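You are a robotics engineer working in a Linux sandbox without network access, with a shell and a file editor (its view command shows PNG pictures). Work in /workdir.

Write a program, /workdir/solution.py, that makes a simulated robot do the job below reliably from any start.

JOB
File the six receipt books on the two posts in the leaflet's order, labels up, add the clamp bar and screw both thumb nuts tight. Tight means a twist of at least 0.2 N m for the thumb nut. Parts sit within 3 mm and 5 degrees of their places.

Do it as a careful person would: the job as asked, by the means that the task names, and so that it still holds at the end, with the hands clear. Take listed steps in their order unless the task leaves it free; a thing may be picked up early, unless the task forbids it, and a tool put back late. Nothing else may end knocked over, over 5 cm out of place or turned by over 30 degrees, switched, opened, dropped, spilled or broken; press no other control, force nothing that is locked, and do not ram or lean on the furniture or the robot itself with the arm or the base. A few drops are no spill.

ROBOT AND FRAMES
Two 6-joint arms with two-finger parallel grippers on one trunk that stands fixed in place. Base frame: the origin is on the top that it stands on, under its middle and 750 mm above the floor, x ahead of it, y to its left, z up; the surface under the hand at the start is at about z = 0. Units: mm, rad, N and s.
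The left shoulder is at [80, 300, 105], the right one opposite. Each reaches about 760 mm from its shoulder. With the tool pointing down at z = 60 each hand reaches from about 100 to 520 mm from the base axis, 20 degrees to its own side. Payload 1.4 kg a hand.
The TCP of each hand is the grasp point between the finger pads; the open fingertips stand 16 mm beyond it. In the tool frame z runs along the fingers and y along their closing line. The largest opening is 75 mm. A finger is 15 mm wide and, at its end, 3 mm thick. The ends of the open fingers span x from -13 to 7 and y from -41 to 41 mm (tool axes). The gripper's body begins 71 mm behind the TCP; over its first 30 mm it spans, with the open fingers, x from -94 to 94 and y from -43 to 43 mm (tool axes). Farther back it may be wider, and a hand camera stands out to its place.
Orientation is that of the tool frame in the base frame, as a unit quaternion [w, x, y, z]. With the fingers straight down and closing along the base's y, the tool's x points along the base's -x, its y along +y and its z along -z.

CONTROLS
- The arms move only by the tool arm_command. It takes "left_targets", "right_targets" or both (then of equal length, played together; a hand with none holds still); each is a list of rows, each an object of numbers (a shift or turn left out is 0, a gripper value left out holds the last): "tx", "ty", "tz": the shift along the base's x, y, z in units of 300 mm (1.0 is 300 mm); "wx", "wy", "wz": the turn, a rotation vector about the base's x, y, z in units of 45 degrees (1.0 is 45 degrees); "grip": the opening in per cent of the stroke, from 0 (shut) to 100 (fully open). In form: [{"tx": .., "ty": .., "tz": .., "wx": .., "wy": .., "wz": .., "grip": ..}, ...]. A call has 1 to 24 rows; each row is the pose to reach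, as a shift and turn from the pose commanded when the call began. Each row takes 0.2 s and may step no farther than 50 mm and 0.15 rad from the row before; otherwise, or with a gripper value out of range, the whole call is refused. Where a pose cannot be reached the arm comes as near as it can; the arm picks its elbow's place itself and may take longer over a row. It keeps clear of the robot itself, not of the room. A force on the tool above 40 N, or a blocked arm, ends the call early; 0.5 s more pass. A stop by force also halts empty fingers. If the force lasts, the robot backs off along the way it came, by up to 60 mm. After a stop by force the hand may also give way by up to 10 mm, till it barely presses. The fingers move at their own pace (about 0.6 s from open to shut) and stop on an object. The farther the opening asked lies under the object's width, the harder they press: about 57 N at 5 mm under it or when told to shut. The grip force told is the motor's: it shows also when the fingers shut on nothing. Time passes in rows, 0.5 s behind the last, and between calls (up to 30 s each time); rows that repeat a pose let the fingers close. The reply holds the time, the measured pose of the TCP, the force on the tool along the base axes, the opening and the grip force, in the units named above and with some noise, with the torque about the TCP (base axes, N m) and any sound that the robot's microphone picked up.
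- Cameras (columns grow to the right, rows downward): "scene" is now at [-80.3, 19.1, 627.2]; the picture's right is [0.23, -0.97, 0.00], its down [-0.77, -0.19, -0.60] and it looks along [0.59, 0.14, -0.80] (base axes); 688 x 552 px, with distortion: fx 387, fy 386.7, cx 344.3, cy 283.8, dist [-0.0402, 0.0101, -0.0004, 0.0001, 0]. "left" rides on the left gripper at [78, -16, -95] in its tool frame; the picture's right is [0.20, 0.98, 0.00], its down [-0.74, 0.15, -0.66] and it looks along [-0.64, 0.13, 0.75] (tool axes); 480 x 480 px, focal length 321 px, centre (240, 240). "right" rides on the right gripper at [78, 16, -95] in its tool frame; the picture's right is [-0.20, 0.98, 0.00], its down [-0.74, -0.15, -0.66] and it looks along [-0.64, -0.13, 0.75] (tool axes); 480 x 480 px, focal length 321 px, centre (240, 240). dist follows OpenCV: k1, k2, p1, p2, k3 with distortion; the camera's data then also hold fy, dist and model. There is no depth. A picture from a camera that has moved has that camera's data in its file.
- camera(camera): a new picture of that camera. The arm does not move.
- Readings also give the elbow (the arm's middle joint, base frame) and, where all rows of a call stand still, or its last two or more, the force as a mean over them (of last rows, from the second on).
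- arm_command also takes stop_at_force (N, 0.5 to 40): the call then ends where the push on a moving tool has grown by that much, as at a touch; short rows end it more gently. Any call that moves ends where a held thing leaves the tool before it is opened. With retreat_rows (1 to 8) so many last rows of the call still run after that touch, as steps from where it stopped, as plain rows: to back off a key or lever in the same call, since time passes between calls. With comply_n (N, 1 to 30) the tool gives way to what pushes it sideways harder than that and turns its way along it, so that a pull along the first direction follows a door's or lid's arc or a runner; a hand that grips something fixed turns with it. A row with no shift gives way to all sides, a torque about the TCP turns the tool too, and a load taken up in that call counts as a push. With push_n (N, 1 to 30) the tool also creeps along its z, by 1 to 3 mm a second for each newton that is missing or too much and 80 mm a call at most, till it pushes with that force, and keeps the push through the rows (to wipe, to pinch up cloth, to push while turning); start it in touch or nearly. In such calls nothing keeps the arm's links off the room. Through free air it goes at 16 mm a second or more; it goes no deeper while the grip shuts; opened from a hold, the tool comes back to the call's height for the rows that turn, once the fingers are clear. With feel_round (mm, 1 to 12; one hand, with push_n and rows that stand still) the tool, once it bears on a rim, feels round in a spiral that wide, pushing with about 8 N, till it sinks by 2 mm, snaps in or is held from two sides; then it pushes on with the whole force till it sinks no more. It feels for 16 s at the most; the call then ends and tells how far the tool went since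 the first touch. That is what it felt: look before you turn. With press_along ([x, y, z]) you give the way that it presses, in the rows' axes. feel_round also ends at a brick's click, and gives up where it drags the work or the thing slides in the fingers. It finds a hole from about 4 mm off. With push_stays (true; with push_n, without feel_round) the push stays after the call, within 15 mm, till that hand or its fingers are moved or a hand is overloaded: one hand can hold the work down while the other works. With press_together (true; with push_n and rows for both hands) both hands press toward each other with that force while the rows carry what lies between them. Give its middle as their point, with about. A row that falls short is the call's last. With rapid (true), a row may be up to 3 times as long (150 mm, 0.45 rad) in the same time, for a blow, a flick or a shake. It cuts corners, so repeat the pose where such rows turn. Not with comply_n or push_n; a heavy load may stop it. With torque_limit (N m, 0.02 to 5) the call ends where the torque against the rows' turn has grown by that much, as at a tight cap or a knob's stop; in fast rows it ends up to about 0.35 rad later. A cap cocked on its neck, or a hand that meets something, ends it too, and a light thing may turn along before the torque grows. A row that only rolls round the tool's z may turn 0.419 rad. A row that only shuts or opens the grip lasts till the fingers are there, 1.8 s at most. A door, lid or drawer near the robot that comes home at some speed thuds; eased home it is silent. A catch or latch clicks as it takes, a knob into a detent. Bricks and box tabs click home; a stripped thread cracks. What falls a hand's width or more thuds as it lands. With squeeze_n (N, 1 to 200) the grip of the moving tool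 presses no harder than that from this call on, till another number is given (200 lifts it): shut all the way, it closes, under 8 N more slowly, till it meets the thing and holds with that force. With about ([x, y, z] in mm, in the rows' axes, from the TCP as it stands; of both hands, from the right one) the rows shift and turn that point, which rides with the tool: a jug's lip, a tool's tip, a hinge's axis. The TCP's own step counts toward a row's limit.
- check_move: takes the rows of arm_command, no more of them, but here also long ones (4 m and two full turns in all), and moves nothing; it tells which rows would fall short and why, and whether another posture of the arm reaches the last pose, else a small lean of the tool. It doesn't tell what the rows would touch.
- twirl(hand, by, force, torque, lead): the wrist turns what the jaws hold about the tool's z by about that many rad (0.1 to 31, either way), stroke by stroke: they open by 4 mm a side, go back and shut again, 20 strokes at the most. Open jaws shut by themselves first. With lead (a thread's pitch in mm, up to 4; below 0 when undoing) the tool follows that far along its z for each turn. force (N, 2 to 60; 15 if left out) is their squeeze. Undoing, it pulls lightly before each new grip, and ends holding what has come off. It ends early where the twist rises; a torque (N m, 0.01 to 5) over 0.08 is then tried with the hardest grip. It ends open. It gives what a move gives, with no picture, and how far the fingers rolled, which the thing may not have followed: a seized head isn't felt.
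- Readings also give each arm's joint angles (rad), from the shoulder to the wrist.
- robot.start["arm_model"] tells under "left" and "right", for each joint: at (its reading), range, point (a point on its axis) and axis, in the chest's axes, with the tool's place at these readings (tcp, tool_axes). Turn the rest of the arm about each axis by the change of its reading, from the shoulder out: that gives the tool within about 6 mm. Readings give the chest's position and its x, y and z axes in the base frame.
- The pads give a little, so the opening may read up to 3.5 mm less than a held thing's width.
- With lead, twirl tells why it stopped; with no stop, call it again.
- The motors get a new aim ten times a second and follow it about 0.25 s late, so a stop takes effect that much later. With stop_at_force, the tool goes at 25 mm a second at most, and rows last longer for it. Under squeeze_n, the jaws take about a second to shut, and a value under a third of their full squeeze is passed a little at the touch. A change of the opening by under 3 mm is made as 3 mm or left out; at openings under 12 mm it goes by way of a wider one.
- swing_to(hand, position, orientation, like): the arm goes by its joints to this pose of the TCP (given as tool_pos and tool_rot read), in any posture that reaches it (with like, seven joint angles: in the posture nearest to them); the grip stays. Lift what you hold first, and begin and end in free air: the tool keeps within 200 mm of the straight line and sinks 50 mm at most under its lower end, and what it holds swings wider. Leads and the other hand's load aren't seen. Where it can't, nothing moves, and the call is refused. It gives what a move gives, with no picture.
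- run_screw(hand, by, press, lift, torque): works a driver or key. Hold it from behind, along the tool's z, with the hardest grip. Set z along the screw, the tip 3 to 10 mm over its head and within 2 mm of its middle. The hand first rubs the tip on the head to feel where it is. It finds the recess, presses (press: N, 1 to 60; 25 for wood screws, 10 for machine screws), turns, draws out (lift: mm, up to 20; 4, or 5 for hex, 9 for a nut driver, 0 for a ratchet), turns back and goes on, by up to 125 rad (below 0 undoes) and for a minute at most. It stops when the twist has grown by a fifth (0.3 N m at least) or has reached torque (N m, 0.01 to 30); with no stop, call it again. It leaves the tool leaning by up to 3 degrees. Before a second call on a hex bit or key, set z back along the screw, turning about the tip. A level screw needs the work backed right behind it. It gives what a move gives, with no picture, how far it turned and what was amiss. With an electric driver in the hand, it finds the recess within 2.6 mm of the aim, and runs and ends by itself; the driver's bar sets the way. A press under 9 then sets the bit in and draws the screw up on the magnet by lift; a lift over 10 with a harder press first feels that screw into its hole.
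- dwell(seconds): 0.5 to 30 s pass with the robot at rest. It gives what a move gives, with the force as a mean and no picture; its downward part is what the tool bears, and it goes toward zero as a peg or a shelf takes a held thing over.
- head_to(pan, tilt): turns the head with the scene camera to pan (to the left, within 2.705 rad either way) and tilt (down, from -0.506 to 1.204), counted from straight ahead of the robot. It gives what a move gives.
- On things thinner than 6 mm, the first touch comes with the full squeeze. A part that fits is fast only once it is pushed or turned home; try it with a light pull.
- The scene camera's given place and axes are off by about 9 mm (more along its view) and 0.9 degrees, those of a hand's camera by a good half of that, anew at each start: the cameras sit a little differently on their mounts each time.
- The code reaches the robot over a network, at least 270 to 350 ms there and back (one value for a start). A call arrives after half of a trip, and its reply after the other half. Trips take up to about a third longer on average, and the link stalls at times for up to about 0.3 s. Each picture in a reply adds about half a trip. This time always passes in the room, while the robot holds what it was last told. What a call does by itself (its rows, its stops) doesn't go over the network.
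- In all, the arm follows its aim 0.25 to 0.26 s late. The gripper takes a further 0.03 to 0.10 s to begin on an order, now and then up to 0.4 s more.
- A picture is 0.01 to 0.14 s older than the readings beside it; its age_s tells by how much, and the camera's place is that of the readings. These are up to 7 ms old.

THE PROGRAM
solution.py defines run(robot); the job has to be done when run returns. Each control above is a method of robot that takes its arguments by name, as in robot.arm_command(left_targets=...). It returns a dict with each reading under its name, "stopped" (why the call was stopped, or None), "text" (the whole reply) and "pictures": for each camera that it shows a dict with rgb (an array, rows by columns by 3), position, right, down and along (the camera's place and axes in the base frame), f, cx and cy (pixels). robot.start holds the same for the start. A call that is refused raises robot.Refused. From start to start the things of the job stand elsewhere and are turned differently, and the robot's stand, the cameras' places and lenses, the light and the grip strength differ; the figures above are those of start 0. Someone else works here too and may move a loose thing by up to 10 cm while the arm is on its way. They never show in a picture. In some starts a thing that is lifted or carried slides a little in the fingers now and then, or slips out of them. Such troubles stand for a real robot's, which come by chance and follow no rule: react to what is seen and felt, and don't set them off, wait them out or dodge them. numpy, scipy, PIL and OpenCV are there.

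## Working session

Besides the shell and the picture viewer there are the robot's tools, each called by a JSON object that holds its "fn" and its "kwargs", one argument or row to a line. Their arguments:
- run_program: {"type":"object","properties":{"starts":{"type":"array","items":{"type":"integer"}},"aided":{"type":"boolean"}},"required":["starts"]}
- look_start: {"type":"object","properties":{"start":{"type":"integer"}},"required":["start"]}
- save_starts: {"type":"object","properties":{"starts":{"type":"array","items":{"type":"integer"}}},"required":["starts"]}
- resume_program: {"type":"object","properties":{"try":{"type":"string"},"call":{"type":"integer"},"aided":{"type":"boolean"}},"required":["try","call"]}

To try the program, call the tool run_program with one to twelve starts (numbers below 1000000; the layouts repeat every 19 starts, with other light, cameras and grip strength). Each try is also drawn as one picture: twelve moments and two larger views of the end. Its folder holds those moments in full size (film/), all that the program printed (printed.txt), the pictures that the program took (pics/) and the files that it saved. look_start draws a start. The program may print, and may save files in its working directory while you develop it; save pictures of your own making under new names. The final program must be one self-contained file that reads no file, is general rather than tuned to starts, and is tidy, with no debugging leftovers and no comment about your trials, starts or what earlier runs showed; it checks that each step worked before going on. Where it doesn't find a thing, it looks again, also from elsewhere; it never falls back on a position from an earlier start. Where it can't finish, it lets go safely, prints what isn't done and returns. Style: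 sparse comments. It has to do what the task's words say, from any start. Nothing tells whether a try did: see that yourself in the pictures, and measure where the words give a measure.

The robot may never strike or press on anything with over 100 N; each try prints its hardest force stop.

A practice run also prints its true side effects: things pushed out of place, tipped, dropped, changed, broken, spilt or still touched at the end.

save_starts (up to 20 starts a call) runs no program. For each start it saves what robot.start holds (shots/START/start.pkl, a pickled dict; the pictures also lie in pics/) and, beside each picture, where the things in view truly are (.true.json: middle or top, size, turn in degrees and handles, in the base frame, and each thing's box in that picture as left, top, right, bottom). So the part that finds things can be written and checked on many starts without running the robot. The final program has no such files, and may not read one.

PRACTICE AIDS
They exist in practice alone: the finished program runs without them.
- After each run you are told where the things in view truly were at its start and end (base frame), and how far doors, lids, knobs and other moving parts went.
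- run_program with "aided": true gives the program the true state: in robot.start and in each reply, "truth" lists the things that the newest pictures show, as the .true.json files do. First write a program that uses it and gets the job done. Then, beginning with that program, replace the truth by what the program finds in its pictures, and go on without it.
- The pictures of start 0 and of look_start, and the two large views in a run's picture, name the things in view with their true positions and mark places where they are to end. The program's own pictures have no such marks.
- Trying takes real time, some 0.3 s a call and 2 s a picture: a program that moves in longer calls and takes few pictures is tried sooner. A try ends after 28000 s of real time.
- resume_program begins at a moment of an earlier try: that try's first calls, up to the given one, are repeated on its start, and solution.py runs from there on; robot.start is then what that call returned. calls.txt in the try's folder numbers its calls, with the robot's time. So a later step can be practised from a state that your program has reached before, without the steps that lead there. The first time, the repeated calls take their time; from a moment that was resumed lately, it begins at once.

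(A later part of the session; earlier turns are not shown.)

```bash
cd /workdir; cat src/30_vision.py src/40_parts.py
```

```text
DESK_COLOUR = np.array([160.0, 163.0, 140.0])
FINGER_TIP = np.array([5.0, 1.5, 16.0])
FINGER_SECTIONS = [(16, -6, 7, 2.5), (-14, -23, 7, 9), (-62, -75, 8, 30)]


def ramp(x, at, width):
    return np.clip((x - at) / width + 0.5, 0, 1)


def sample(image, uv):
    uv = np.asarray(uv, np.float32)
    return cv2.remap(image, uv, None, cv2.INTER_LINEAR, borderMode=cv2.BORDER_REPLICATE)


def off_desk_colour(pixels):
    return norm((pixels + 1) / (pixels + 1).sum(-1, keepdims=True) - DESK_COLOUR / DESK_COLOUR.sum(), axis=-1)


class View:
    """A picture with the pose of its camera."""

    def __init__(self, picture, T):
        self.T = T
        self.focal = np.array([picture['f'], picture.get('fy', picture['f'])])
        self.centre = np.array([picture['cx'], picture['cy']]) - 0.5
        self.dist = np.array(picture.get('dist', np.zeros(5)), float)
        self.raw = cv2.GaussianBlur(picture['rgb'].astype(np.float32), (0, 0), 0.6)
        self.size = np.array(self.raw.shape[1::-1])
        self.blocked = np.zeros(self.raw.shape[:2], np.uint8)
        self.solids = {}

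    def desk_pixels(self):
        """A sample of the pixels that lie over the work area."""
        v, u = np.mgrid[0:self.size[1]:3, 0:self.size[0]:3].reshape(2, -1)
        keep = (self.blocked[v, u] == 0) & in_work_area(self.ground(np.c_[u, v], 0))
        return self.raw[v[keep], u[keep]]

    def balance(self, cast):
        """Takes out the camera's colour cast and sets the brightness by the desk top."""
        pixels = self.desk_pixels() * cast
        desk = pixels[(off_desk_colour(pixels) < 0.022) & (pixels.mean(1) > 60)]
        level = DESK_COLOUR.mean() / np.median(desk.mean(1)) if len(desk) > 400 else 1.1
        self.image = self.raw * np.float32(cast * level)
        self.hue, self.saturation, self.value = cv2.split(cv2.cvtColor(self.image / 255, cv2.COLOR_RGB2HSV))
        self.maps = {}
        return self

    @property
    def eye(self):
        return self.T[:3, 3]

    def project(self, P):
        C = (P - self.eye) @ self.T[:3, :3]
        xy = np.clip(C[..., :2] / np.maximum(C[..., 2:], 1), -20, 20)
        if self.dist.any():
            r2 = np.minimum((xy ** 2).sum(-1, keepdims=True), 3)
            xy = xy * (1 + self.dist[0] * r2 + self.dist[1] * r2 ** 2)
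        return xy * self.focal + self.centre

    def ground(self, uv, z):
        """Where the pixels' rays meet the height z."""
        xy = (uv - self.centre) / self.focal
        r2 = (xy ** 2).sum(-1, keepdims=True)
        xy = xy / (1 + self.dist[0] * r2 + self.dist[1] * r2 ** 2)
        ray = np.concatenate([xy, np.ones_like(r2)], -1) @ self.T[:3, :3].T
        return self.eye + ray * (z - self.eye[2]) / np.minimum(ray[..., 2:], -1e-3)

    def visible(self, uv):
        within = ((uv > 3) & (uv < self.size - 4)).all(-1)
        u, v = np.moveaxis(np.clip(np.rint(uv), 0, self.size - 1).astype(int), -1, 0)
        return within & (self.blocked[v, u] == 0)

    def cover(self, P, grow=3):
        hull = cv2.convexHull(np.rint(self.project(P)).astype(np.int32))
        cv2.fillConvexPoly(self.blocked, hull, 1)
        cv2.polylines(self.blocked, [hull], True, 1, 2 * grow + 1)

    def cover_hand(self, tool, opening, grow=3):
        for side in (-1, 1):
            rings = [corners([x0, opening / 2, z], [x1, opening / 2 + thick, z]) * [1, side, 1]
                     for z, x0, x1, thick in FINGER_SECTIONS]
            for pair in zip(rings, rings[1:]):
                self.cover(apply(tool, np.vstack(pair)), grow)
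        self.cover(apply(tool, corners([-90, -62, -90], [14, 62, -60])), grow)

    def tinted(self, hue, width, saturation):
        key = (hue, width, saturation)
        if key not in self.maps:
            off = abs((self.hue - hue + 180) % 360 - 180)
            self.maps[key] = np.float32(ramp(-off, -width, 4) * ramp(self.saturation, saturation, 0.1)
                                        * ramp(self.value, 0.09, 0.06))
        return self.maps[key]

    def gradients(self, blur):
        if blur not in self.maps:
            soft = cv2.GaussianBlur(self.image, (0, 0), blur)
            self.maps[blur] = [cv2.Sobel(soft, -1, dx, 1 - dx, scale=blur / 8) for dx in (1, 0)]
        return self.maps[blur]

    def dark(self):
        if 'dark' not in self.maps:
            warm = self.image[..., 0] - self.image[..., 2]
            self.maps['dark'] = np.float32(ramp(-self.value, -0.34, 0.14) * ramp(-abs(warm + 4), -22, 12))
        return self.maps['dark']


def in_work_area(P):
    x, y = P[..., 0], abs(P[..., 1])
    return (x > 70) & (np.hypot(x - 60, y - 300) < 580) & (y < 600) & (np.hypot(x - 60, y - 300) > 65)


def colour_cast(views):
    """The channel gains that give the desk top its own colour."""
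    pixels = np.vstack([view.desk_pixels() for view in views])
    pixels, cast = pixels[(pixels.mean(1) > 80) & (pixels.mean(1) < 200)], np.ones(3)
    for spread in (0.1, 0.06, 0.04, 0.025, 0.02):
        desk = pixels[off_desk_colour(pixels * cast) < spread]
        if len(desk) > 100:
            cast = np.median(DESK_COLOUR / (desk + 1) * desk.mean(1, keepdims=True), 0) / DESK_COLOUR.mean()
    return cast


# An outline is an array of samples: point, tangent, inward direction, and whether the part's colour ends there.

def line(a, b, inward, spacing=3.0, bounds=True):
    a, b = np.array(a, float), np.array(b, float)
    length = norm(b - a)
    steps = np.linspace(1.5, length - 1.5, max(2, int(length / spacing)))
    rest = np.r_[(b - a) / length, inward, bounds]
    return np.c_[a + np.outer(steps, rest[:3]), np.tile(rest, (len(steps), 1))]


def ring(centre, radius, outward, count=12, bounds=True):
    a = np.arange(count) * 2 * np.pi / count
    N = np.c_[np.cos(a), np.sin(a), 0 * a]
    return np.c_[centre + radius * N, np.cross(Z, N), N * (1 if outward else -1), np.full(count, bounds)]


def rod_side(a, b, radius, eye, toward, spacing=3.0, bounds=True):
    """The outline of a round rod on the side given by toward."""
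    a, b = np.array(a, float), np.array(b, float)
    sight = (eye - a) - unit(b - a) * ((eye - a) @ unit(b - a))
    side = unit(np.cross(b - a, sight))
    side *= 1 if side @ toward >= 0 else -1
    lean = min(radius / norm(sight), 0.9)
    out = side * np.sqrt(1 - lean ** 2) + unit(sight) * lean
    return line(a + radius * out, b + radius * out, -out, spacing, bounds)


def box_outline(lo, hi, bevel, eye, spacing=3.0, bounds=True):
    lo, hi = np.array(lo, float) + bevel, np.array(hi, float) - bevel
    edges = []
    for i in range(3):
        j, k = (i + 1) % 3, (i + 2) % 3
        for sj, sk in itertools.product((-1, 1), repeat=2):
            a, b, toward = lo.copy(), hi.copy(), np.zeros(3)
            a[j] = b[j] = hi[j] if sj > 0 else lo[j]
            a[k] = b[k] = hi[k] if sk > 0 else lo[k]
            toward[j], toward[k] = sj, sk
            if (sj * (eye[j] - a[j]) > bevel) != (sk * (eye[k] - a[k]) > bevel) and hi[i] - lo[i] > 4:
                edges.append(rod_side(a, b, bevel, eye, toward, spacing, bounds))
    return np.vstack(edges)


def behind(P, eye, lo, hi):
    """Which points a box hides from the eye."""
    d = P - eye + 1e-9
    t0, t1 = (np.array(lo) - eye) / d, (np.array(hi) - eye) / d
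    enter, leave = np.minimum(t0, t1).max(1), np.maximum(t0, t1).min(1)
    return (enter < leave) & (enter < 1) & (leave > 0)


def outline_in(view, part, T):
    E = part.outline(apply(inv(T), view.eye))
    for other, S in view.solids.items():
        if other is not part:
            for lo, hi in other.boxes:
                E = E[~behind(apply(inv(S) @ T, E[:, :3]), apply(inv(S), view.eye), lo - 1, hi + 1)]
    return E


def shown(view, part, T):
    """The points of the part's outline that the view shows, in the part's frame."""
    P = outline_in(view, part, T)[:, :3]
    return P[view.visible(view.project(apply(T, P)))]


def across(view, T, E):
    """The samples' pixels and unit normals that point into the part."""
    uv = view.project(apply(T, E[:, :3]))
    t = unit(view.project(apply(T, E[:, :3] + 0.3 * E[:, 3:6])) - uv)
    n = np.c_[-t[:, 1], t[:, 0]]
    inward = view.project(apply(T, E[:, :3] + 0.3 * E[:, 6:9])) - uv
    return uv, t, n * np.where((inward * n).sum(1) < 0, -1, 1)[:, None]


def search(view, part, poses, span, step, keep=3):
    """The best of these poses, each shifted over the desk, by how well the part's colour fills its outline."""
    colour = part.colour(view)
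    grid = np.arange(-span, span + 0.1, step)
    shifts = np.array([[x, y, 0] for x in grid for y in grid])
    scale = view.focal[0] / norm(poses[0][:3, 3] - view.eye)
    soft = cv2.GaussianBlur(colour, (0, 0), max(0.5, 0.35 * step * scale))
    found = []
    for T in poses:
        E = outline_in(view, part, T)
        E = E[E[:, 9] > 0]
        E = E[::max(1, len(E) // 60)]
        if len(E) < 8:
            continue
        n = across(view, T, E)[2] * max(1.2, min(0.7 * step, 3) * scale)
        uv = view.project(apply(T, E[:, :3]) + shifts[:, None])
        score = np.where(view.visible(uv), sample(soft, uv + n) - sample(soft, uv - n), 0.08).mean(1)
        found.append((score.max(), pose(shifts[score.argmax()]) @ T))
    return sorted(found, key=lambda f: -f[0])[:keep]


def edge_search(view, part, poses, span, rise, step, keep=4):
    """The best few of these poses, each shifted about, by how well edges run along the part's outline."""
    grid = np.arange(-span, span + 0.1, step)
    shifts = np.array(list(itertools.product(grid, grid, np.arange(-rise, rise + 0.1, 2 * step))))
    found = []
    for T in poses:
        E = outline_in(view, part, T)
        uv, _, n = across(view, T, E)
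        near = (abs(uv - view.centre) < view.centre + 30).all(1)
        if near.sum() < 8:
            continue
        uv = view.project(apply(T, E[near, :3]) + shifts[:, None])
        slope = sum(sample(g, uv) * n[near, i, None] for i, g in enumerate(view.gradients(max(1.0, 1.2 * step))))
        score = np.where(view.visible(uv), np.tanh(norm(slope, axis=2) / 12), 0.25).mean(1)
        for _ in range(keep):
            best = shifts[score.argmax()]
            found.append((score.max(), pose(best) @ T))
            score[norm((shifts - best) * [1, 1, 0.3], axis=1) < 2.2 * step] = 0
    return [T for _, T in sorted(found, key=lambda f: -f[0])[:keep]] or poses[:1]


def swivelled(T, *angles):
    return [moved(T, np.r_[0, 0, 0, 0, 0, rad(angle)]) for angle in angles]


def find_edges(view, part, T, reach):
    """For each sample of the outline, the likeliest edge within reach pixels and its weight."""
    E = outline_in(view, part, T)
    uv, t, n = across(view, T, E)
    seen = view.visible(uv)
    E, uv, t, n = E[seen], uv[seen], t[seen], n[seen]
    if not len(E):
        return E, uv, n, np.zeros(0)
    s = np.arange(-reach - 2, reach + 2.1, 0.5)
    grid = uv[:, None] + s[:, None] * n[:, None]
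    profile = sum(sample(view.image, grid + a * t[:, None]) for a in (-1, 0, 1)) / 3
    slope = norm(profile[:, 2:] - profile[:, :-2], axis=2)
    colour = sample(part.colour(view), grid)
    ends = np.where(E[:, 9:] > 0, colour[:, 8:] * (1 - 0.9 * colour[:, :-8]), 1)
    score = slope[:, 3:-3] * ends
    best = (score * np.exp(-0.5 * (s[4:-4] / (reach + 0.5)) ** 2)).argmax(1)
    rows = np.arange(len(E))
    peak = slope[rows[:, None], best[:, None] + np.arange(7)]
    peak = np.maximum(peak - 0.55 * peak.max(1, keepdims=True), 0) + 1e-9
    edge = uv + n * (s[4:-4][best] + 0.5 * (peak @ np.arange(-3, 4)) / peak.sum(1))[:, None]
    return E, edge, n, np.clip((score[rows, best] - 4) / 10, 0, 1) * view.visible(edge)


class Fit:
    """A part's pose fitted to the edges in some views.

    prior is a pose, sigma its spread: shifts (mm) and turns (degrees) in the base's axes."""

    PIXEL_NOISE = 0.6

    def __init__(self, views, part, T, reaches=(8, 5, 3, 2, 2), prior=None, sigma=(30, 30, 10, 10, 10, 20)):
        prior = T if prior is None else prior
        stiffness = np.diag(1 / np.r_[sigma[:3], rad(sigma[3:])] ** 2)
        for reach in reaches:
            found = [(view,) + find_edges(view, part, T, reach) for view in views]
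            strength = np.concatenate([f[4] for f in found])
            for i in range(4):
                r, J = map(np.concatenate, zip(*[self.misfit(T, *f[:4]) for f in found]))
                w = strength / (1 + (r / max(0.7, reach / (1 + i))) ** 2) ** 2
                noise = max(self.PIXEL_NOISE, reach / 3) ** 2
                self.information = J.T @ (J * w[:, None]) / noise
                pull = J.T @ (w * r) / noise + stiffness @ gap(prior, T)
                T = moved(T, -np.linalg.solve(self.information + stiffness, pull))
        self.T, self.count = T, len(r)
        self.score = strength @ (abs(r) < 1.1) / max(self.count, 12)

    def covariance(self, shift, degrees):
        """The pose's spread, with that of the camera's own place added."""
        own = 6 * np.linalg.inv(self.information + np.diag([1e-3] * 3 + [1] * 3))
        return own + np.diag(np.repeat([shift, rad(degrees)], 3) ** 2)

    @staticmethod
    def misfit(T, view, E, edge, n):
        P = apply(T, E[:, :3])
        uv = view.project(P)
        grad = np.stack([((view.project(P + 0.05 * axis) - uv) * n).sum(1) for axis in (X, Y, Z)], 1) / 0.05
        return ((uv - edge) * n).sum(1), np.c_[grad, np.cross(P - T[:3, 3], grad)]


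def best_fit(view, part, starts, prior, sigma):
    return max((Fit([view], part, T, (5, 3, 2, 2), prior, sigma) for T in starts), key=lambda fit: fit.score)


def fit_together(views, part, T):
    """Score and pose of a part by several views, whose cameras may each be a little off."""
    fits = [Fit([view], part, T, (5, 3, 2, 2), sigma=(5, 5, 4, 8, 8, 8)) for view in views]
    weights = [np.linalg.inv(fit.covariance(2.0, 0.7)) for fit in fits]
    T = moved(T, np.linalg.solve(sum(weights), sum(W @ gap(T, fit.T) for W, fit in zip(weights, fits))))
    return np.mean([Fit([view], part, T, (5, 3, 2), sigma=(3, 3, 3, 1, 1, 1)).score for view in views]), T


def patches(view, part, floor):
    """Where the colour patches that may be the part lie, if it rests at about that height."""
    mask = np.uint8((part.colour(view) > 0.5) & (view.blocked == 0))
    mask = cv2.morphologyEx(mask, cv2.MORPH_OPEN, np.ones((3, 3), np.uint8))
    _, labels, stats, middles = cv2.connectedComponentsWithStats(mask)
    found = []
    for label in np.nonzero(stats[1:, 4] >= 16)[0] + 1:
        P = view.ground(middles[label], floor + 15)
        size = stats[label, 4] * (norm(P - view.eye) / view.focal[0]) ** 2 / part.AREA
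        if in_work_area(P) and 0.15 < size < 6:
            found.append((abs(np.log(size)), P))
            if size > 1.6:
                pixels = np.argwhere(labels == label)[:, ::-1]
                along = (pixels - middles[label]) @ np.linalg.svd(pixels - middles[label], False)[2][0]
                found += [(1, view.ground(pixels[half].mean(0), floor + 15)) for half in (along < 0, along > 0)]
    return [P - Z * 15 for _, P in sorted(found, key=lambda f: f[0])]


def match(view, part, P):
    """Fits of the ways the part may lie near P, best first."""
    found = [guess for poses in part.LYING
             for guess in search(view, part, pose(P) @ poses, 8 * part.STEP, part.STEP, max(2, 4 // len(part.LYING)))]
    scale = view.focal[0] / norm(P - view.eye)
    reaches = (8, 5, 3, 2, 2) if scale * part.STEP > 2.5 else (4, 3, 2, 2)
    fits = [Fit([view], part, T, reaches, sigma=(30, 30, 4, 3, 3, 20)) for filled, T in found if filled > 0.2]
    return sorted(fits, key=lambda fit: -fit.score)


# Sizes in mm. Each part's frame has its origin in its underside, x along its length and z up.
POST_X, POST_Y, POST_RADIUS, POST_TOP = 40.0, 14.0, 2.2, 103.0
BOARD, PLATE, BOOK, BAR = 8.0, 16.0, 12.0, 4.0
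STACK = PLATE + 6 * BOOK
STEEPEST = rad([50, 38, 0])
NUT_OPENING, NUT_TRAVEL, THREAD_PITCH, HARDEST = 32.0, 4.3, 0.8, 200.0


def resting(rolls, yaws, middle):
    """Poses about the origin, a list for each of the rolls: (angle about the part's x, height of its middle)."""
    return [[flat(0, 0, z, rad(yaw)) @ turn(X * rad(roll)) @ pose(-Z * middle) for yaw in yaws] for roll, z in rolls]


def fingertips_at(P, yaw, pitch):
    return downward(P, yaw, pitch) @ pose(-Z * FINGER_TIP[2])


class Grasp:
    """A tool pose in the part's frame.

    fits tells whether the part can be filed from it, squared how the closing fingers turn the part."""

    def __init__(self, tool, width, cost, fits=True, squared=np.eye(4)):
        self.tool, self.held = squared @ tool, inv(tool)
        self.width, self.cost, self.fits = width, cost, fits


class Part:
    POLISH, LEVEL, LOOK, SQUEEZE = (30, 30, 6, 6, 6, 10), 4, (240, 0), 40.0

    @property
    def kind(self):
        return self.name

    @property
    def middle(self):
        return self.boxes[0].mean(0)

    def corners(self):
        return np.vstack([corners(*box) for box in self.boxes])

    def cloud(self):
        """Points about 10 mm apart that fill the part."""
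        grids = [np.meshgrid(*[np.linspace(a, b, int((b - a) / 12) + 2) for a, b in box.T]) for box in self.boxes]
        return np.vstack([np.reshape(grid, (3, -1)).T for grid in grids])

    def grasp_frame(self, T):
        return levelled(T, self.middle) if tilt_of(T) < rad(self.LEVEL) else T

    def lowest(self, T):
        P = self.corners()
        return P[(P @ T[2, :3]).argmin()]


class Book(Part):
    AREA, STEP, SURE, UPRIGHT = 4000, 3.0, 0.55, rad(25)
    HOLES, PLAY = [[-POST_X, POST_Y, 0], [POST_X, POST_Y, 0]], 1.8
    LYING = resting([(0, BOARD)], range(0, 360, 10), 0)

    def __init__(self, index, month, tint):
        self.name, self.tint, self.tab = f'{month} book', tint, -60.0 + 24 * index
        self.seats = [pose([0, 0, PLATE + BOOK * index])]
        self.boxes = np.array([[[-75, -24, 0], [75, 24, BOOK]], [[self.tab - 11, -29, 8], [self.tab + 11, -24, BOOK]]])
        x, y0, y1, z = 55.5, -19.1, 5.1, BOOK
        front = line([-75, -24, z], [75, -24, z], Y)
        self.face = np.vstack([
            line([-x, y0, z], [x, y0, z], -Y), line([-x, y1, z], [x, y1, z], Y),
            line([-x, y0, z], [-x, y1, z], -X, 2), line([x, y0, z], [x, y1, z], X, 2),
            ring([-POST_X, POST_Y, z], 3.2, True), ring([POST_X, POST_Y, z], 3.2, True),
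            line([-75, -24, z], [-75, 24, z], X), line([75, -24, z], [75, 24, z], -X),
            front[abs(front[:, 0] - self.tab) > 18]])

    def colour(self, view):
        return view.tinted(*self.tint)

    def outline(self, eye):
        z = 0 if eye[1] > 24 else BOOK
        return np.vstack([self.face, line([-75, 24, z], [75, 24, z], -Y)])

    def grasps(self, T):
        return [Grasp(fingertips_at([x, 0, 3 + abs(pitch) / 15], yaw, rad(pitch)), 48, abs(x) / 15 + abs(pitch) / 8,
                      abs(x) < 45)
                for x in (0, -16, 16, -28, 28, -40, 40, -55, 55) if abs(x - self.tab) > 27
                for yaw in (0, np.pi) for pitch in (0, 10, -10, 20, -20, 30)]


class Posts:
    """What shows of the posts, in the base's frame."""

    def __init__(self, base):
        self.base, self.colour = base, base.colour

    def outline(self, eye):
        edges = []
        for x in (-POST_X, POST_X):
            foot, top = np.array([[x, POST_Y, PLATE + 4], [x, POST_Y, POST_TOP - POST_RADIUS]])
            side = unit(np.cross(Z, eye - top))
            up = unit(np.cross(eye - top, side))
            edges += [rod_side(foot, top, POST_RADIUS, eye, s * side, 2, False) for s in (-1, 1)]
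            for a in rad([-50, -25, 0, 25, 50]):
                out = up * np.cos(a) + side * np.sin(a)
                edges.append([np.r_[top + POST_RADIUS * out, np.cross(out, unit(eye - top)), -out, 0]])
        return self.base.uncovered(np.vstack(edges), eye)


class Base(Part):
    name = 'base'
    AREA, STEP, SURE = 14000, 3.0, 0.5
    LYING = resting([(0, 0)], range(0, 360, 10), 0)
    POLISH = (30, 30, 3, 0.5, 0.5, 10)

    def __init__(self):
        self.filed, self.posts = [], Posts(self)
        self.frame = np.array([[[-94.8, -44.7, 2], [94.8, 44.7, PLATE]]] + [
            [[x - 2.5, POST_Y - 2.5, PLATE], [x + 2.5, POST_Y + 2.5, POST_TOP]] for x in (-POST_X, POST_X)])

    @property
    def boxes(self):
        return np.vstack([self.frame] + [part.boxes + part.seats[0][:3, 3] for part in self.filed])

    @property
    def top(self):
        """The height of what a part would come to lie on."""
        return PLATE + BOOK * sum(isinstance(part, Book) for part in self.filed)

    @property
    def marks(self):
        """The things to sight the base by, best first, with their poses on it."""
        return [(part, part.seats[0]) for part in self.filed if isinstance(part, Book)][-1:] + [(self, np.eye(4))]

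    def colour(self, view):
        return view.dark()

    def uncovered(self, E, eye):
        for lo, hi in self.boxes[3:]:
            E = E[~behind(E[:, :3], eye, lo - 1.5, hi + 1.5)]
        return E

    def outline(self, eye):
        return np.vstack([self.uncovered(box_outline(*self.frame[0], 2, eye, 4), eye), self.posts.outline(eye)])


class Bar(Part):
    name = 'clamp bar'
    AREA, STEP, SURE, UPRIGHT = 600, 1.5, 0.4, rad(25)
    HOLES, PLAY, LOOK = [[-POST_X, 0, 0], [POST_X, 0, 0]], 1.4, (180, 0)
    LYING = resting([(0, 17)], range(0, 180, 10), 10) + resting([(99, 8)], range(0, 360, 10), 10)
    boxes = np.array([[[-17.3, -5.8, BAR], [17.3, 5.8, 20]], [[-60, -9, 0], [60, 9, BAR]]])
    seats = [flat(0, POST_Y, STACK, yaw) for yaw in (0, np.pi)]

    def colour(self, view):
        return view.dark()

    def outline(self, eye):
        """The plate's sides mirror the desk, so its face alone counts unless it is seen edge on."""
        handle, plate = self.boxes
        if abs(unit(eye)[2]) > 0.3:
            (x, y, _), z = plate[1], BAR * (eye[2] > 0)
            steel = [ring([end, 0, z], 2.95, True, 12, False) for end in (-POST_X, POST_X)]
            for s in (-1, 1):
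                steel += [line([-x, s * y, z], [x, s * y, z], -s * Y, 4, False),
                          line([s * x, -y, z], [s * x, y, z], -s * X, 3, False)]
        else:
            steel = [box_outline(*plate, 0.2, eye, 4, False)]
        steel, black = np.vstack(steel), box_outline(*handle, 0.1, eye, 2)
        return np.vstack([steel[~behind(steel[:, :3], eye, *handle)],
                          black[~behind(black[:, :3], eye, plate[0], plate[1] - Z)]])

    def grasp_frame(self, T):
        """A bar that leans a little is squared up by the closing fingers."""
        roll = np.arctan2(T[2, 1], T[2, 2])
        if abs(roll) > rad(45):
            return T
        return T @ pose(self.middle) @ turn(-X * roll) @ pose(Z * 7 * abs(roll) - self.middle)

    def grasps(self, T):
        if tilt_of(T) < rad(45):
            return [Grasp(fingertips_at([0, 0, 8.5 + abs(pitch) / 12], yaw, rad(pitch)), 12, abs(pitch) / 8)
                    for yaw in (0, np.pi) for pitch in (0, 10, -10, 20, -20, 30)]
        up = np.sign(T[2, 1])
        plate, low_edge = pose(Z * BAR / 2) @ turn(-X * up * np.pi / 2), pose(-Y * up * 9)
        return [Grasp(plate @ fingertips_at([x, 0, 0], yaw, rad(pitch)), BAR, abs(x) / 15 + abs(pitch) / 8 + lean / 15,
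                      False, low_edge @ turn(-X * up * rad(lean)) @ inv(low_edge))
                for x in (-32, 32, -45, 45) for yaw in (0, np.pi) for pitch in (0, 15, -15) for lean in (0, 9, 18, 27)]


class Nut(Part):
    kind = 'thumb nut'
    AREA, STEP, SURE, UPRIGHT = 500, 1.5, 0.6, rad(60)
    HOLES, PLAY = [[0, 0, 0]], 1.1
    POLISH, LEVEL, LOOK, SQUEEZE = (30, 30, 6, 2, 2, 2), 5, (160, 20), HARDEST
    LYING = (resting([(0, 7.5), (0, 15.5), (180, 7.5)], [0], 7.5)
             + resting([(20, 9), (48, 11), (90, 12.5), (130, 11)], range(0, 360, 30), 7.5))
    RADIUS, HEIGHT, COLLAR = 12.6, 15.0, 4.85
    boxes = np.array([[[-11.5, -11.5, COLLAR], [11.5, 11.5, HEIGHT]], [[-5, -5, 0], [5, 5, COLLAR]]])

    def __init__(self, name, x):
        self.name = f'{name} thumb nut'
        self.seats = [pose([x, POST_Y, STACK + BAR])]

    def colour(self, view):
        return view.tinted(44, 20, 0.6)

    def outline(self, eye):
        edges, side = [], np.cross(Z, eye)
        for z, radius, facing in ((self.HEIGHT, self.RADIUS, eye[2] > self.HEIGHT),
                                  (self.COLLAR, self.RADIUS, eye[2] < self.COLLAR), (0, 6.3, eye[2] < 0)):
            E = ring([0, 0, z], radius, False, int(2.6 * radius))
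            wall = ((E[:, :3] - eye) * E[:, 6:9]).sum(1) > 0
            E[:, 9] = (wall != facing) & (z > 0)
            if z == 0 and not facing:
                wall &= norm((E[:, :3] + (eye - E[:, :3]) * self.COLLAR / max(eye[2], 1))[:, :2], axis=1) > 13
            edges.append(E[wall | facing])
        if not -10 < eye[2] < self.HEIGHT + 10:
            edges.append(ring([0, 0, self.HEIGHT if eye[2] > 0 else 0], 2.6, True, 12, False))
        if norm(eye[:2]) > 2 * self.RADIUS:
            edges += [rod_side(Z * self.COLLAR, Z * self.HEIGHT, self.RADIUS, eye, s * side, 2) for s in (-1, 1)]
        return np.vstack(edges)

    def grasp_frame(self, T):
        """A tipped nut's x is turned toward where it leans."""
        if tilt_of(T) < rad(self.LEVEL):
            return levelled(T, self.middle)
        return T @ turn(Z * np.arctan2(-T[2, 1], -T[2, 0]))

    def grasp(self, yaw, pitch):
        return Grasp(fingertips_at([0, 0, 6.5 + abs(pitch) / 20], rad(yaw), rad(pitch)), 25, abs(pitch) / 12)

    def grasps(self, T):
        if tilt_of(T) < rad(self.LEVEL):
            return [self.grasp(yaw, pitch) for yaw in range(0, 360, 20) for pitch in (0, 10, 20, 30, 36, -10)]
        T, grasps = self.grasp_frame(T), []
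        toward = np.arctan2(T[1, 2], T[0, 2])
        for lean, side in itertools.product(rad(np.arange(-18, 39, 7)), (-1, 1)):
            tool = fingertips_at(apply(T, self.middle), toward + (side > 0) * np.pi, side * lean) @ pose(Z * 5)
            lowest = apply(tool, corners([-6, 0, 16], [7, 0, 16]))[:, 2].min()
            grasps.append(Grasp(inv(T) @ raised(tool, max(0, 3 - lowest)), 25, abs(tilt_of(T) - lean) * 4, False))
        return grasps


def levelled(T, point):
    """The pose stood upright about a point of the part."""
    upright = turn(unit(np.cross(T[:3, 2], Z)) * tilt_of(T)) @ pose(R=T[:3, :3])
    return pose(apply(T, point)) @ upright @ pose(-point)


BOOKS = [Book(i, month, tint) for i, (month, tint) in enumerate([
    ('January', (219, 22, 0.35)), ('February', (47, 10, 0.57)), ('March', (139, 30, 0.3)),
    ('April', (3, 11, 0.45)), ('May', (268, 24, 0.22)), ('June', (24, 9, 0.6))])]
```

```bash
cd /workdir; cat src/50_calib.py src/60_desk.py
```

```text
def finger_tips(views, arm):
    """Directions of both finger tips in the hand camera: they stay dark while the background changes."""
    bright = np.sort([view.image.sum(2) for view in views], 0)[-2]
    view, tips = views[0], []
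    for P in apply(inv(arm.mount), open_tips()):
        u, v = np.clip(np.rint(P[:2] / P[2] * view.focal + view.centre), 60, 420).astype(int)
        patch = cv2.resize(bright[v - 60:v + 60, u - 60:u + 60], None, fx=4, fy=4, interpolation=cv2.INTER_LINEAR)
        dark = patch < np.median(patch[:120]) * 0.72
        labels = cv2.connectedComponents(dark.astype(np.uint8))[1]
        rows, columns = np.nonzero(labels == np.bincount(labels[-1][dark[-1]], minlength=2)[1:].argmax() + 1)
        if len(rows) < 2000 or rows.min() < 8:
            return None
        top = rows < rows.min() + 12
        tips.append([u - 60 + (columns[top].mean() - 1.5) / 4, v - 60 + (rows.min() - 2) / 4])
    return (np.array(tips) - view.centre) / view.focal


def open_tips():
    return (FINGER_TIP + Y * OPEN / 2) * [[1, -1, 1], [1, 1, 1]]


def carried(J, lever):
    """Twists (columns) moved to a point that lies lever away."""
    return np.vstack([J[:3] + np.cross(J[3:].T, lever).T, J[3:]])


def calibrate(arms, tips, sightings, places):
    """Fits the arms' joint offsets, their camera mounts, their feet and the parts' places to what was seen.

    A sighting is (arm, joint angles, part, its pose in the camera frame, covariance in the base's axes)."""
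    parts = list(dict.fromkeys(s[2] for s in sightings))
    column = {arm: 15 * i for i, arm in enumerate(arms)}
    column.update({part: 15 * len(arms) + 6 * i for i, part in enumerate(parts)})
    size = 15 * len(arms) + 6 * len(parts)
    spread = np.r_[rad([1.5, 2, 2, 2, 2, 3]), 6, 6, 6, rad([0.6] * 3), 10, 10, 10]

    def add(r, covariance, limit, *blocks):
        J = np.zeros((len(r), size))
        for at, block in blocks:
            J[:, at:at + block.shape[1]] = block
        W = np.linalg.inv(covariance)
        W = W / (1 + r @ W @ r / limit ** 2)
        normal[:] += J.T @ W @ J
        pull[:] += J.T @ W @ r

    for limit in (100, 100, 30, 10, 6, 4, 4, 4, 4, 4):
        normal, pull = np.zeros((size, size)), np.zeros(size)
        for arm in arms:
            at = column[arm]
            add(np.r_[arm.offsets, gap(arm.given_mount, arm.mount), arm.shift], np.diag(spread ** 2), 100,
                (at, np.eye(15)))
            add(gap(arm.tool, arm.pose_at(arm.home))[:3], np.eye(3) * 4 ** 2, 100,
                (at, arm.chain(arm.home + arm.offsets)[1][:3]), (at + 12, np.eye(3)))
            for tip, seen in zip(open_tips(), tips.get(arm, ())):
                P = apply(inv(arm.mount), tip)
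                J = np.c_[np.eye(2), -P[:2] / P[2]] / P[2] @ arm.mount[:3, :3].T
                J = J @ carried(np.eye(6), tip - arm.mount[:3, 3])[:3]
                add(P[:2] / P[2] - seen, np.eye(2) * 0.0015 ** 2, 2 * limit, (at + 6, -J))
        for arm, q, part, seen, covariance in sightings:
            tool, J = arm.pose_at(q), arm.chain(q + arm.offsets)[1]
            camera = tool @ arm.mount
            T = camera @ seen
            mount = carried(np.kron(np.eye(2), tool[:3, :3]), T[:3, 3] - camera[:3, 3])
            add(gap(places[part], T), covariance, limit, (column[part], -np.eye(6)),
                (column[arm], np.c_[carried(J, T[:3, 3] - tool[:3, 3]), mount, np.eye(6)[:, :3]]))
        for part in parts:
            T, on_board = places[part], isinstance(part, Book)
            r = np.r_[T[2, 3] - BOARD * on_board, -T[1, 2], T[0, 2]]
            add(r, np.diag([0.4, rad(0.15), rad(0.15)]) ** 2, limit if on_board else 100, (column[part] + 2, np.eye(3)))
        step = -np.linalg.solve(normal + 1e-6 * np.eye(size), pull)
        for arm in arms:
            x = step[column[arm]:]
            arm.offsets, arm.mount, arm.shift = arm.offsets + x[:6], moved(arm.mount, x[6:12]), arm.shift + x[12:15]
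        for part in parts:
            places[part] = moved(places[part], step[column[part]:])


def hand_boxes(opening):
    fingers = [np.sort(np.array([[x, opening / 2, z0], [8, opening / 2 + thick, z1]]) * [1, side, 1], 0)
               for x, thick, z0, z1 in ((-7, 4, 6, 16), (-14, 6, -4, 6), (-25, 10, -16, -4), (-48, 20, -40, -16),
                                        (-75, 28, -71, -40)) for side in (-1, 1)]
    return np.array(fingers + [[[-94, -55, -200], [94, 55, -71]]])


def distance_to_boxes(P, boxes):
    outside = np.maximum(np.maximum(boxes[:, 0] - P[:, None], P[:, None] - boxes[:, 1]), 0)
    return np.sqrt((outside ** 2).sum(2).min()) if len(P) else np.inf


class Desk:
    """What is known of the things on the desk, and how to move and look among them."""

    def __init__(self, robot):
        self.robot = robot
        self.arms = [Arm(robot, side) for side in ('left', 'right')]
        self.base, self.bar = Base(), Bar()
        self.nuts = [Nut('first', -POST_X), Nut('second', POST_X)]
        self.parts = [*BOOKS, self.bar, *self.nuts]
        self.places, self.examined, self.decoys, self.last_seen = {}, set(), [], {}
        self.overview, self.head_error = None, np.eye(4)
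        self.spots_seen = [(450, -270), (450, 270)]
        self.set_borders()

    def obstacles(self, *without):
        return np.vstack([np.zeros((0, 3))] + [apply(T, part.cloud()) for part, T in self.places.items()
                                               if part not in without])

    def clearance(self, tool, opening, points, held=None, floor=0):
        """Distance of the hand and what it holds from the points, the desk top and the work area's borders."""
        near = points[norm(points - apply(tool, [0, 0, -50]), axis=1) < 200]
        room = 60
        for T, boxes in [(tool, hand_boxes(opening))] + [(tool @ H, part.boxes) for part, H in (held or {}).items()]:
            x, y, z = apply(T, boxes[:, CORNERS, [0, 1, 2]].reshape(-1, 3)).T
            beside = np.max([np.minimum(y - self.sides[0], self.sides[1] - y) + 0.6 * z, z - 110, 250 - x], 0)
            room = min(room, distance_to_boxes(apply(inv(T), near), boxes), z.min() - floor, beside.min(),
                       (self.far_edge + 0.5 * z - x).min())
        return room

    def make_room(self, arm):
        for other in self.arms:
            if other is not arm:
                self.park(other)

    def permits(self, arm, path):
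        """Whether the hand keeps clear of the robot's own body on a way that ends near it."""
        if not arm.cramped(path[-1]):
            return True
        self.make_room(arm)
        return arm.allows(path)

    def travel(self, arm, goal, opening=None):
        self.make_room(arm)
        self.go(arm, goal, opening)

    def go(self, arm, goal, opening):
        """Goes to joint angles by the lowest way that keeps clear of things."""
        if goal is None:
            raise Failed('out of reach')
        points, ends = self.obstacles(), (arm.pose, arm.pose_at(goal))
        width = max(arm.opening, opening or 0)
        rooms = [self.clearance(T, width, points, arm.held) for T in ends]
        ways = []
        for height, radius in itertools.product(range(0, 221, 20), (0, 190)):
            path = []
            for T in ends:
                out = np.r_[T[:2, 3] - arm.foot, 0]
                shift = Z * max(0, height - T[2, 3]) + unit(out) * max(0, radius - norm(out))
                if norm(shift) > 3:
                    path.append(arm.reach(pose(shift) @ T))
            path.append(goal)
            if any(q is None for q in path) or radius and all(norm(T[:2, 3] - arm.foot) > radius for T in ends):
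                continue
            steps = [a + (b - a) * s for a, b in zip([arm.q] + path, path)
                     for s in np.linspace(0, 1, int(abs(b - a).max() / 0.05) + 2)]
            spare = min(self.clearance(T, width, points, arm.held) + 2
                        - min(30, *[room + 0.25 * norm((T - end)[:3, 3]) for room, end in zip(rooms, ends)])
                        for T in map(arm.pose_at, steps))
            if spare > max([-20] + [way[0] for way in ways]) and (not any(map(arm.cramped, steps)) or arm.allows(path)):
                ways.append((spare, path))
                if spare >= 0:
                    break
        if not ways:
            raise Failed('no clear way')
        path = ways[-1][1]
        stopped = arm.follow([q for q in path[:-1] for _ in (0, 1)] + [goal], 25 if arm.held else 35, opening)
        if stopped:
            raise Failed(stopped)

    def park(self, arm):
        side = np.sign(arm.foot[1])
        T = downward([140, 500 * side, 150], rad(68) * side)
        if norm(arm.pose[:3, 3] - T[:3, 3]) > 60:
            self.go(arm, arm.reach(T), None if arm.held else OPEN)

    def look(self, arm):
        view = View(arm.look(), arm.pose @ arm.mount)
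        view.cover_hand(arm.pose, arm.opening)
        view.solids = {part: arm.pose @ H for part, H in arm.held.items()}
        return view.balance(arm.cast)

    def viewpoint(self, arm, P, swing, distance, pitch=0, lean=0, margin=25):
        """Joint angles that show P clear of the fingers, with the camera swung round from straight outward."""
        out, points = unit(np.r_[P[:2] - arm.foot, 0]), self.obstacles()
        for farther, more in itertools.product((0, 40, 80), (0, 10, -10, 20, -20, 30, 40)):
            T = downward([0, 0, 0], np.arctan2(out[1], out[0]) + rad(swing), rad(pitch))
            T = turn(np.cross(out, Z) * rad(lean + more)) @ T
            T = pose(P - apply(T @ arm.mount, unit(np.array([0, -0.35, 1])) * (distance + farther))) @ T
            q = arm.solve(T, 0.06)
            if q is not None and self.clearance(T, OPEN, points) > margin and self.permits(arm, [q]):
                return q
        return None

    def over_base(self, P, margin):
        return self.base in self.places and (abs(apply(inv(self.places[self.base]), P)[:2]) - [95, 45]).max() < margin

    def buried(self, view, P):
        """Whether the stack stands between the camera and a point."""
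        if not self.base.filed:
            return False
        P, eye = apply(inv(self.places[self.base]), [P, view.eye])
        return behind(P[None], eye, [-77, -29, -30], [77, 26, self.base.top - 3])[0]

    def candidates(self, view, part, marks, within, keep=1):
        """Fits of the part near some marks, best first, without those that have proved false."""
        spots = patches(view, part, 0)
        if part in self.last_seen:
            spots = [P for P in patches(view, part, self.base.top - BOARD) if self.over_base(P, 10)][:3] + spots
        spots = [P for P in spots if not len(marks) or norm(marks - P[:2], axis=1).min() < within]
        taken = [(other, T[:2, 3]) for other, T in self.places.items() if other is not part] + self.decoys
        taken += [(other, apply(self.places[self.base], other.seats[0][:3, 3])[:2]) for other in self.base.filed]
        fits = [fit for P in spots[:8] for fit in match(view, part, P)[:keep]
                if fit.score > 0.35 and (part is self.base or not self.buried(view, apply(fit.T, part.middle)))]
        return sorted((fit for fit in fits if not any(
            other.kind == part.kind and norm(xy - fit.T[:2, 3]) < 15 for other, xy in taken)), key=lambda fit: -fit.score)

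    def survey(self):
        """Finds the base and the loose parts with the head camera, and notes those that have moved."""
        for arm in self.arms:
            self.park(arm)
        picture = self.robot.camera(camera='scene')['pictures']['scene']
        view = self.overview = View(picture, self.head_error @ camera_pose(picture))
        view.balance(colour_cast([view]))
        busy = self.base.filed + [part for arm in self.arms for part in arm.held]
        loose = [self.base] + [part for part in self.parts if part not in busy]
        for part in sorted(loose, key=lambda part: (part.AREA < 1000, part not in self.places)):
            T = self.places.get(part)
            if T is None or not search(view, part, [T], 6, 1.5)[0][0] > 0.25:
                marks = [S[:2, 3] for other, S in self.places.items() if other.AREA > 1000 > part.AREA]
                fits = self.candidates(view, part, np.array(marks), 250)
                if fits and (T is None or norm(gap(T, fits[0].T)[:2]) > 12):
                    self.places[part] = T = fits[0].T
                    self.examined.discard(part)
            if T is not None:
                for box in part.boxes:
                    view.cover(apply(T, corners(*box)), 0)
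        view.blocked[:] = 0
        self.set_borders()

    def set_borders(self):
        """The desk is taken to be free as far as parts have been seen to lie."""
        self.spots_seen += [self.places[part][:2, 3] for part in self.examined if part in self.places]
        x, y = np.array(self.spots_seen + [T[:2, 3] for T in self.places.values()]).T
        self.far_edge, self.sides = x.max() + 80, (y.min() - 110, y.max() + 110)

    def calibrate(self):
        """Looks at the books and the base in many postures to learn where the hands and cameras truly are."""
        marks = [part for part in [self.base, *BOOKS] if part in self.places]
        looks, tips, rough = [], {}, dict(self.places)
        for arm in self.arms:
            books = sorted(marks[1:], key=lambda part: abs(norm(self.places[part][:2, 3] - arm.foot) - 230))
            far = min(books, key=lambda part: abs(norm(self.places[part][:2, 3] - arm.foot) - 380))
            plan = [(books[0], 200, [(0, -15), (80, 0), (-80, 0)]), (far, 200, [(-60, 0), (0, 25), (60, 0)]),
                    (self.base, 260, [(75, 0), (0, 15), (-75, 0)])]
            views = []
            for part, distance, angles in plan:
                for swing, lean in angles:
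                    q = self.viewpoint(arm, apply(self.places[part], Z * 20), swing, distance, 0, lean, 45)
                    if q is not None:
                        self.travel(arm, q, OPEN)
                        views.append(View(arm.look(), arm.pose @ arm.mount))
                        views[-1].cover_hand(arm.pose, OPEN, 20)
                        looks.append((arm, arm.q, views[-1]))
            if len(views) < 3:
                raise Failed('too few views')
            arm.cast = colour_cast(views)
            seen = finger_tips([view.balance(arm.cast) for view in views], arm)
            if seen is not None:
                tips[arm] = seen
        for span, grow in ((44, 20), (12, 3)):
            sightings = []
            for arm, q, view in looks:
                view.T, view.blocked[:] = arm.pose_at(q) @ arm.mount, 0
                view.cover_hand(arm.pose_at(q), OPEN, grow)
                for part in marks:
                    T = self.places[part]
                    share = len(shown(view, part, T)) / len(outline_in(view, part, T))
                    if share > 0.55 and norm(T[:3, 3] - view.eye) < 380:
                        guesses = [T @ turn(Z * rad(a)) for a in (-5, 0, 5)]
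                        fit = Fit([view], part, search(view, part, guesses, span, 4, 1)[0][1])
                        if fit.score > 0.6:
                            sightings.append((arm, q, part, inv(view.T) @ fit.T, fit.covariance(0.5, 0.12)))
            log('sightings', [(s[0].side[0], s[2].name[:3]) for s in sightings])
            if any(sum(s[0] is arm for s in sightings) < 3 for arm in self.arms):
                raise Failed('too few sightings')
            calibrate(self.arms, tips, sightings, self.places)
        self.examined = {s[2] for s in sightings}
        self.align_head(rough, self.examined)

    def align_head(self, rough, known):
        """Corrects the head camera by the parts whose places are now known, and the other places with it."""
        view, given = self.overview, self.overview.T
        pixels = np.vstack([view.project(apply(rough[part], part.corners()[:8])) for part in known])
        points = np.vstack([apply(self.places[part], part.corners()[:8]) for part in known])
        others = {part: view.project(apply(T, part.middle)) for part, T in rough.items() if part not in known}

        def misfit(x):
            view.T = moved(given, x)
            return np.r_[(view.project(points) - pixels).ravel(), x / [9, 9, 9, 0.02, 0.02, 0.02]]

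        view.T = moved(given, least_squares(misfit, np.zeros(6), loss='soft_l1', x_scale='jac').x)
        self.head_error = view.T @ inv(given) @ self.head_error
        for part, uv in others.items():
            self.places[part] = pose(view.ground(uv, 14) - apply(rough[part], part.middle)) @ rough[part]

    def views_of(self, P, distance, pitch):
        """Two views of a point from different sides."""
        for arm in sorted(self.arms, key=lambda arm: norm(P[:2] - arm.foot)):
            views = []
            for swings in ((45, 70, 20), (-45, -70, -20, 0)):
                goals = (self.viewpoint(arm, P, swing, distance, pitch) for swing in swings)
                q = next((q for q in goals if q is not None), None)
                with suppress(Failed):
                    self.travel(arm, q, None if arm.held else OPEN)
                    views.append(self.look(arm))
            if views:
                return views
        return []

    def examine(self, part, P):
        """Looks closely at how a part near P lies; tells whether it is there."""
        views = self.views_of(P, *part.LOOK)
        guesses = [fit.T for view in views for fit in self.candidates(view, part, P[None, :2], 130, 3)[:4]]
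        guesses += [levelled(T, part.middle) for T in guesses[:1] if tilt_of(T) < rad(35)]
        if part in self.last_seen and self.over_base(P, 0):
            guesses += [T for view in views[:1]
                        for T in edge_search(view, part, [self.places[self.base] @ part.seats[0]], 6, 9, 1.5, 2)]
        found = [fit_together(views, part, T) for T in guesses]
        log('   examine', part.name, P, *[f'\n        {s:.2f} {show(T)}' for s, T in sorted(found, key=lambda f: -f[0])[:4]])
        score, T = max(found, key=lambda f: f[0], default=(0, None))
        if score > part.SURE:
            self.places[part] = T
            self.examined.add(part)
            self.set_borders()
        return part in self.examined

    def locate(self, part):
        """Makes sure that it is known how a part lies."""
        if part in self.examined:
            return
        self.decoys = []
        last = self.last_seen.get(part, np.array([400, 0, 0]))
        if part in self.last_seen and self.over_base(last, 30):
            self.places.pop(part, None)
            if self.examine(part, apply(self.places[self.base], part.seats[0][:3, 3])):
                return
        for _ in range(3):
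            if part not in self.places:
                self.survey()
            if part not in self.places:
                break
            if self.examine(part, apply(self.places[part], part.middle)):
                return
            self.decoys.append((part, self.places.pop(part)[:2, 3]))
        self.decoys = []
        grid = np.array(list(itertools.product((180, 330, 480), range(-450, 451, 150), [12])), float)
        for P in [np.r_[last[:2], 12]] + sorted(grid, key=lambda P: norm((P - last)[:2])):
            if self.sides[0] < P[1] < self.sides[1] and self.examine(part, P):
                return
        raise Failed('it is nowhere to be seen')

    def bare_desk(self):
        """For points on the desk, how far the overview shows it bare around them."""
        view = self.overview
        P = np.stack(np.meshgrid(np.arange(0, 600, 4), np.arange(-600, 600, 4), [0], indexing='ij'), -1)[:, :, 0]
        pixels = sample(view.image, view.project(P))
        bare = (off_desk_colour(pixels) < 0.035) & (pixels.mean(2) > 70) & (pixels.mean(2) < 205)
        bare = cv2.morphologyEx(np.uint8(bare & in_work_area(P)), cv2.MORPH_CLOSE, np.ones((2, 2), np.uint8))
        room = 4 * cv2.distanceTransform(bare, cv2.DIST_L2, 3)
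        return lambda Q: sample(room, (Q[None, :, 1::-1] + [600, 0]) / 4)[0]
```

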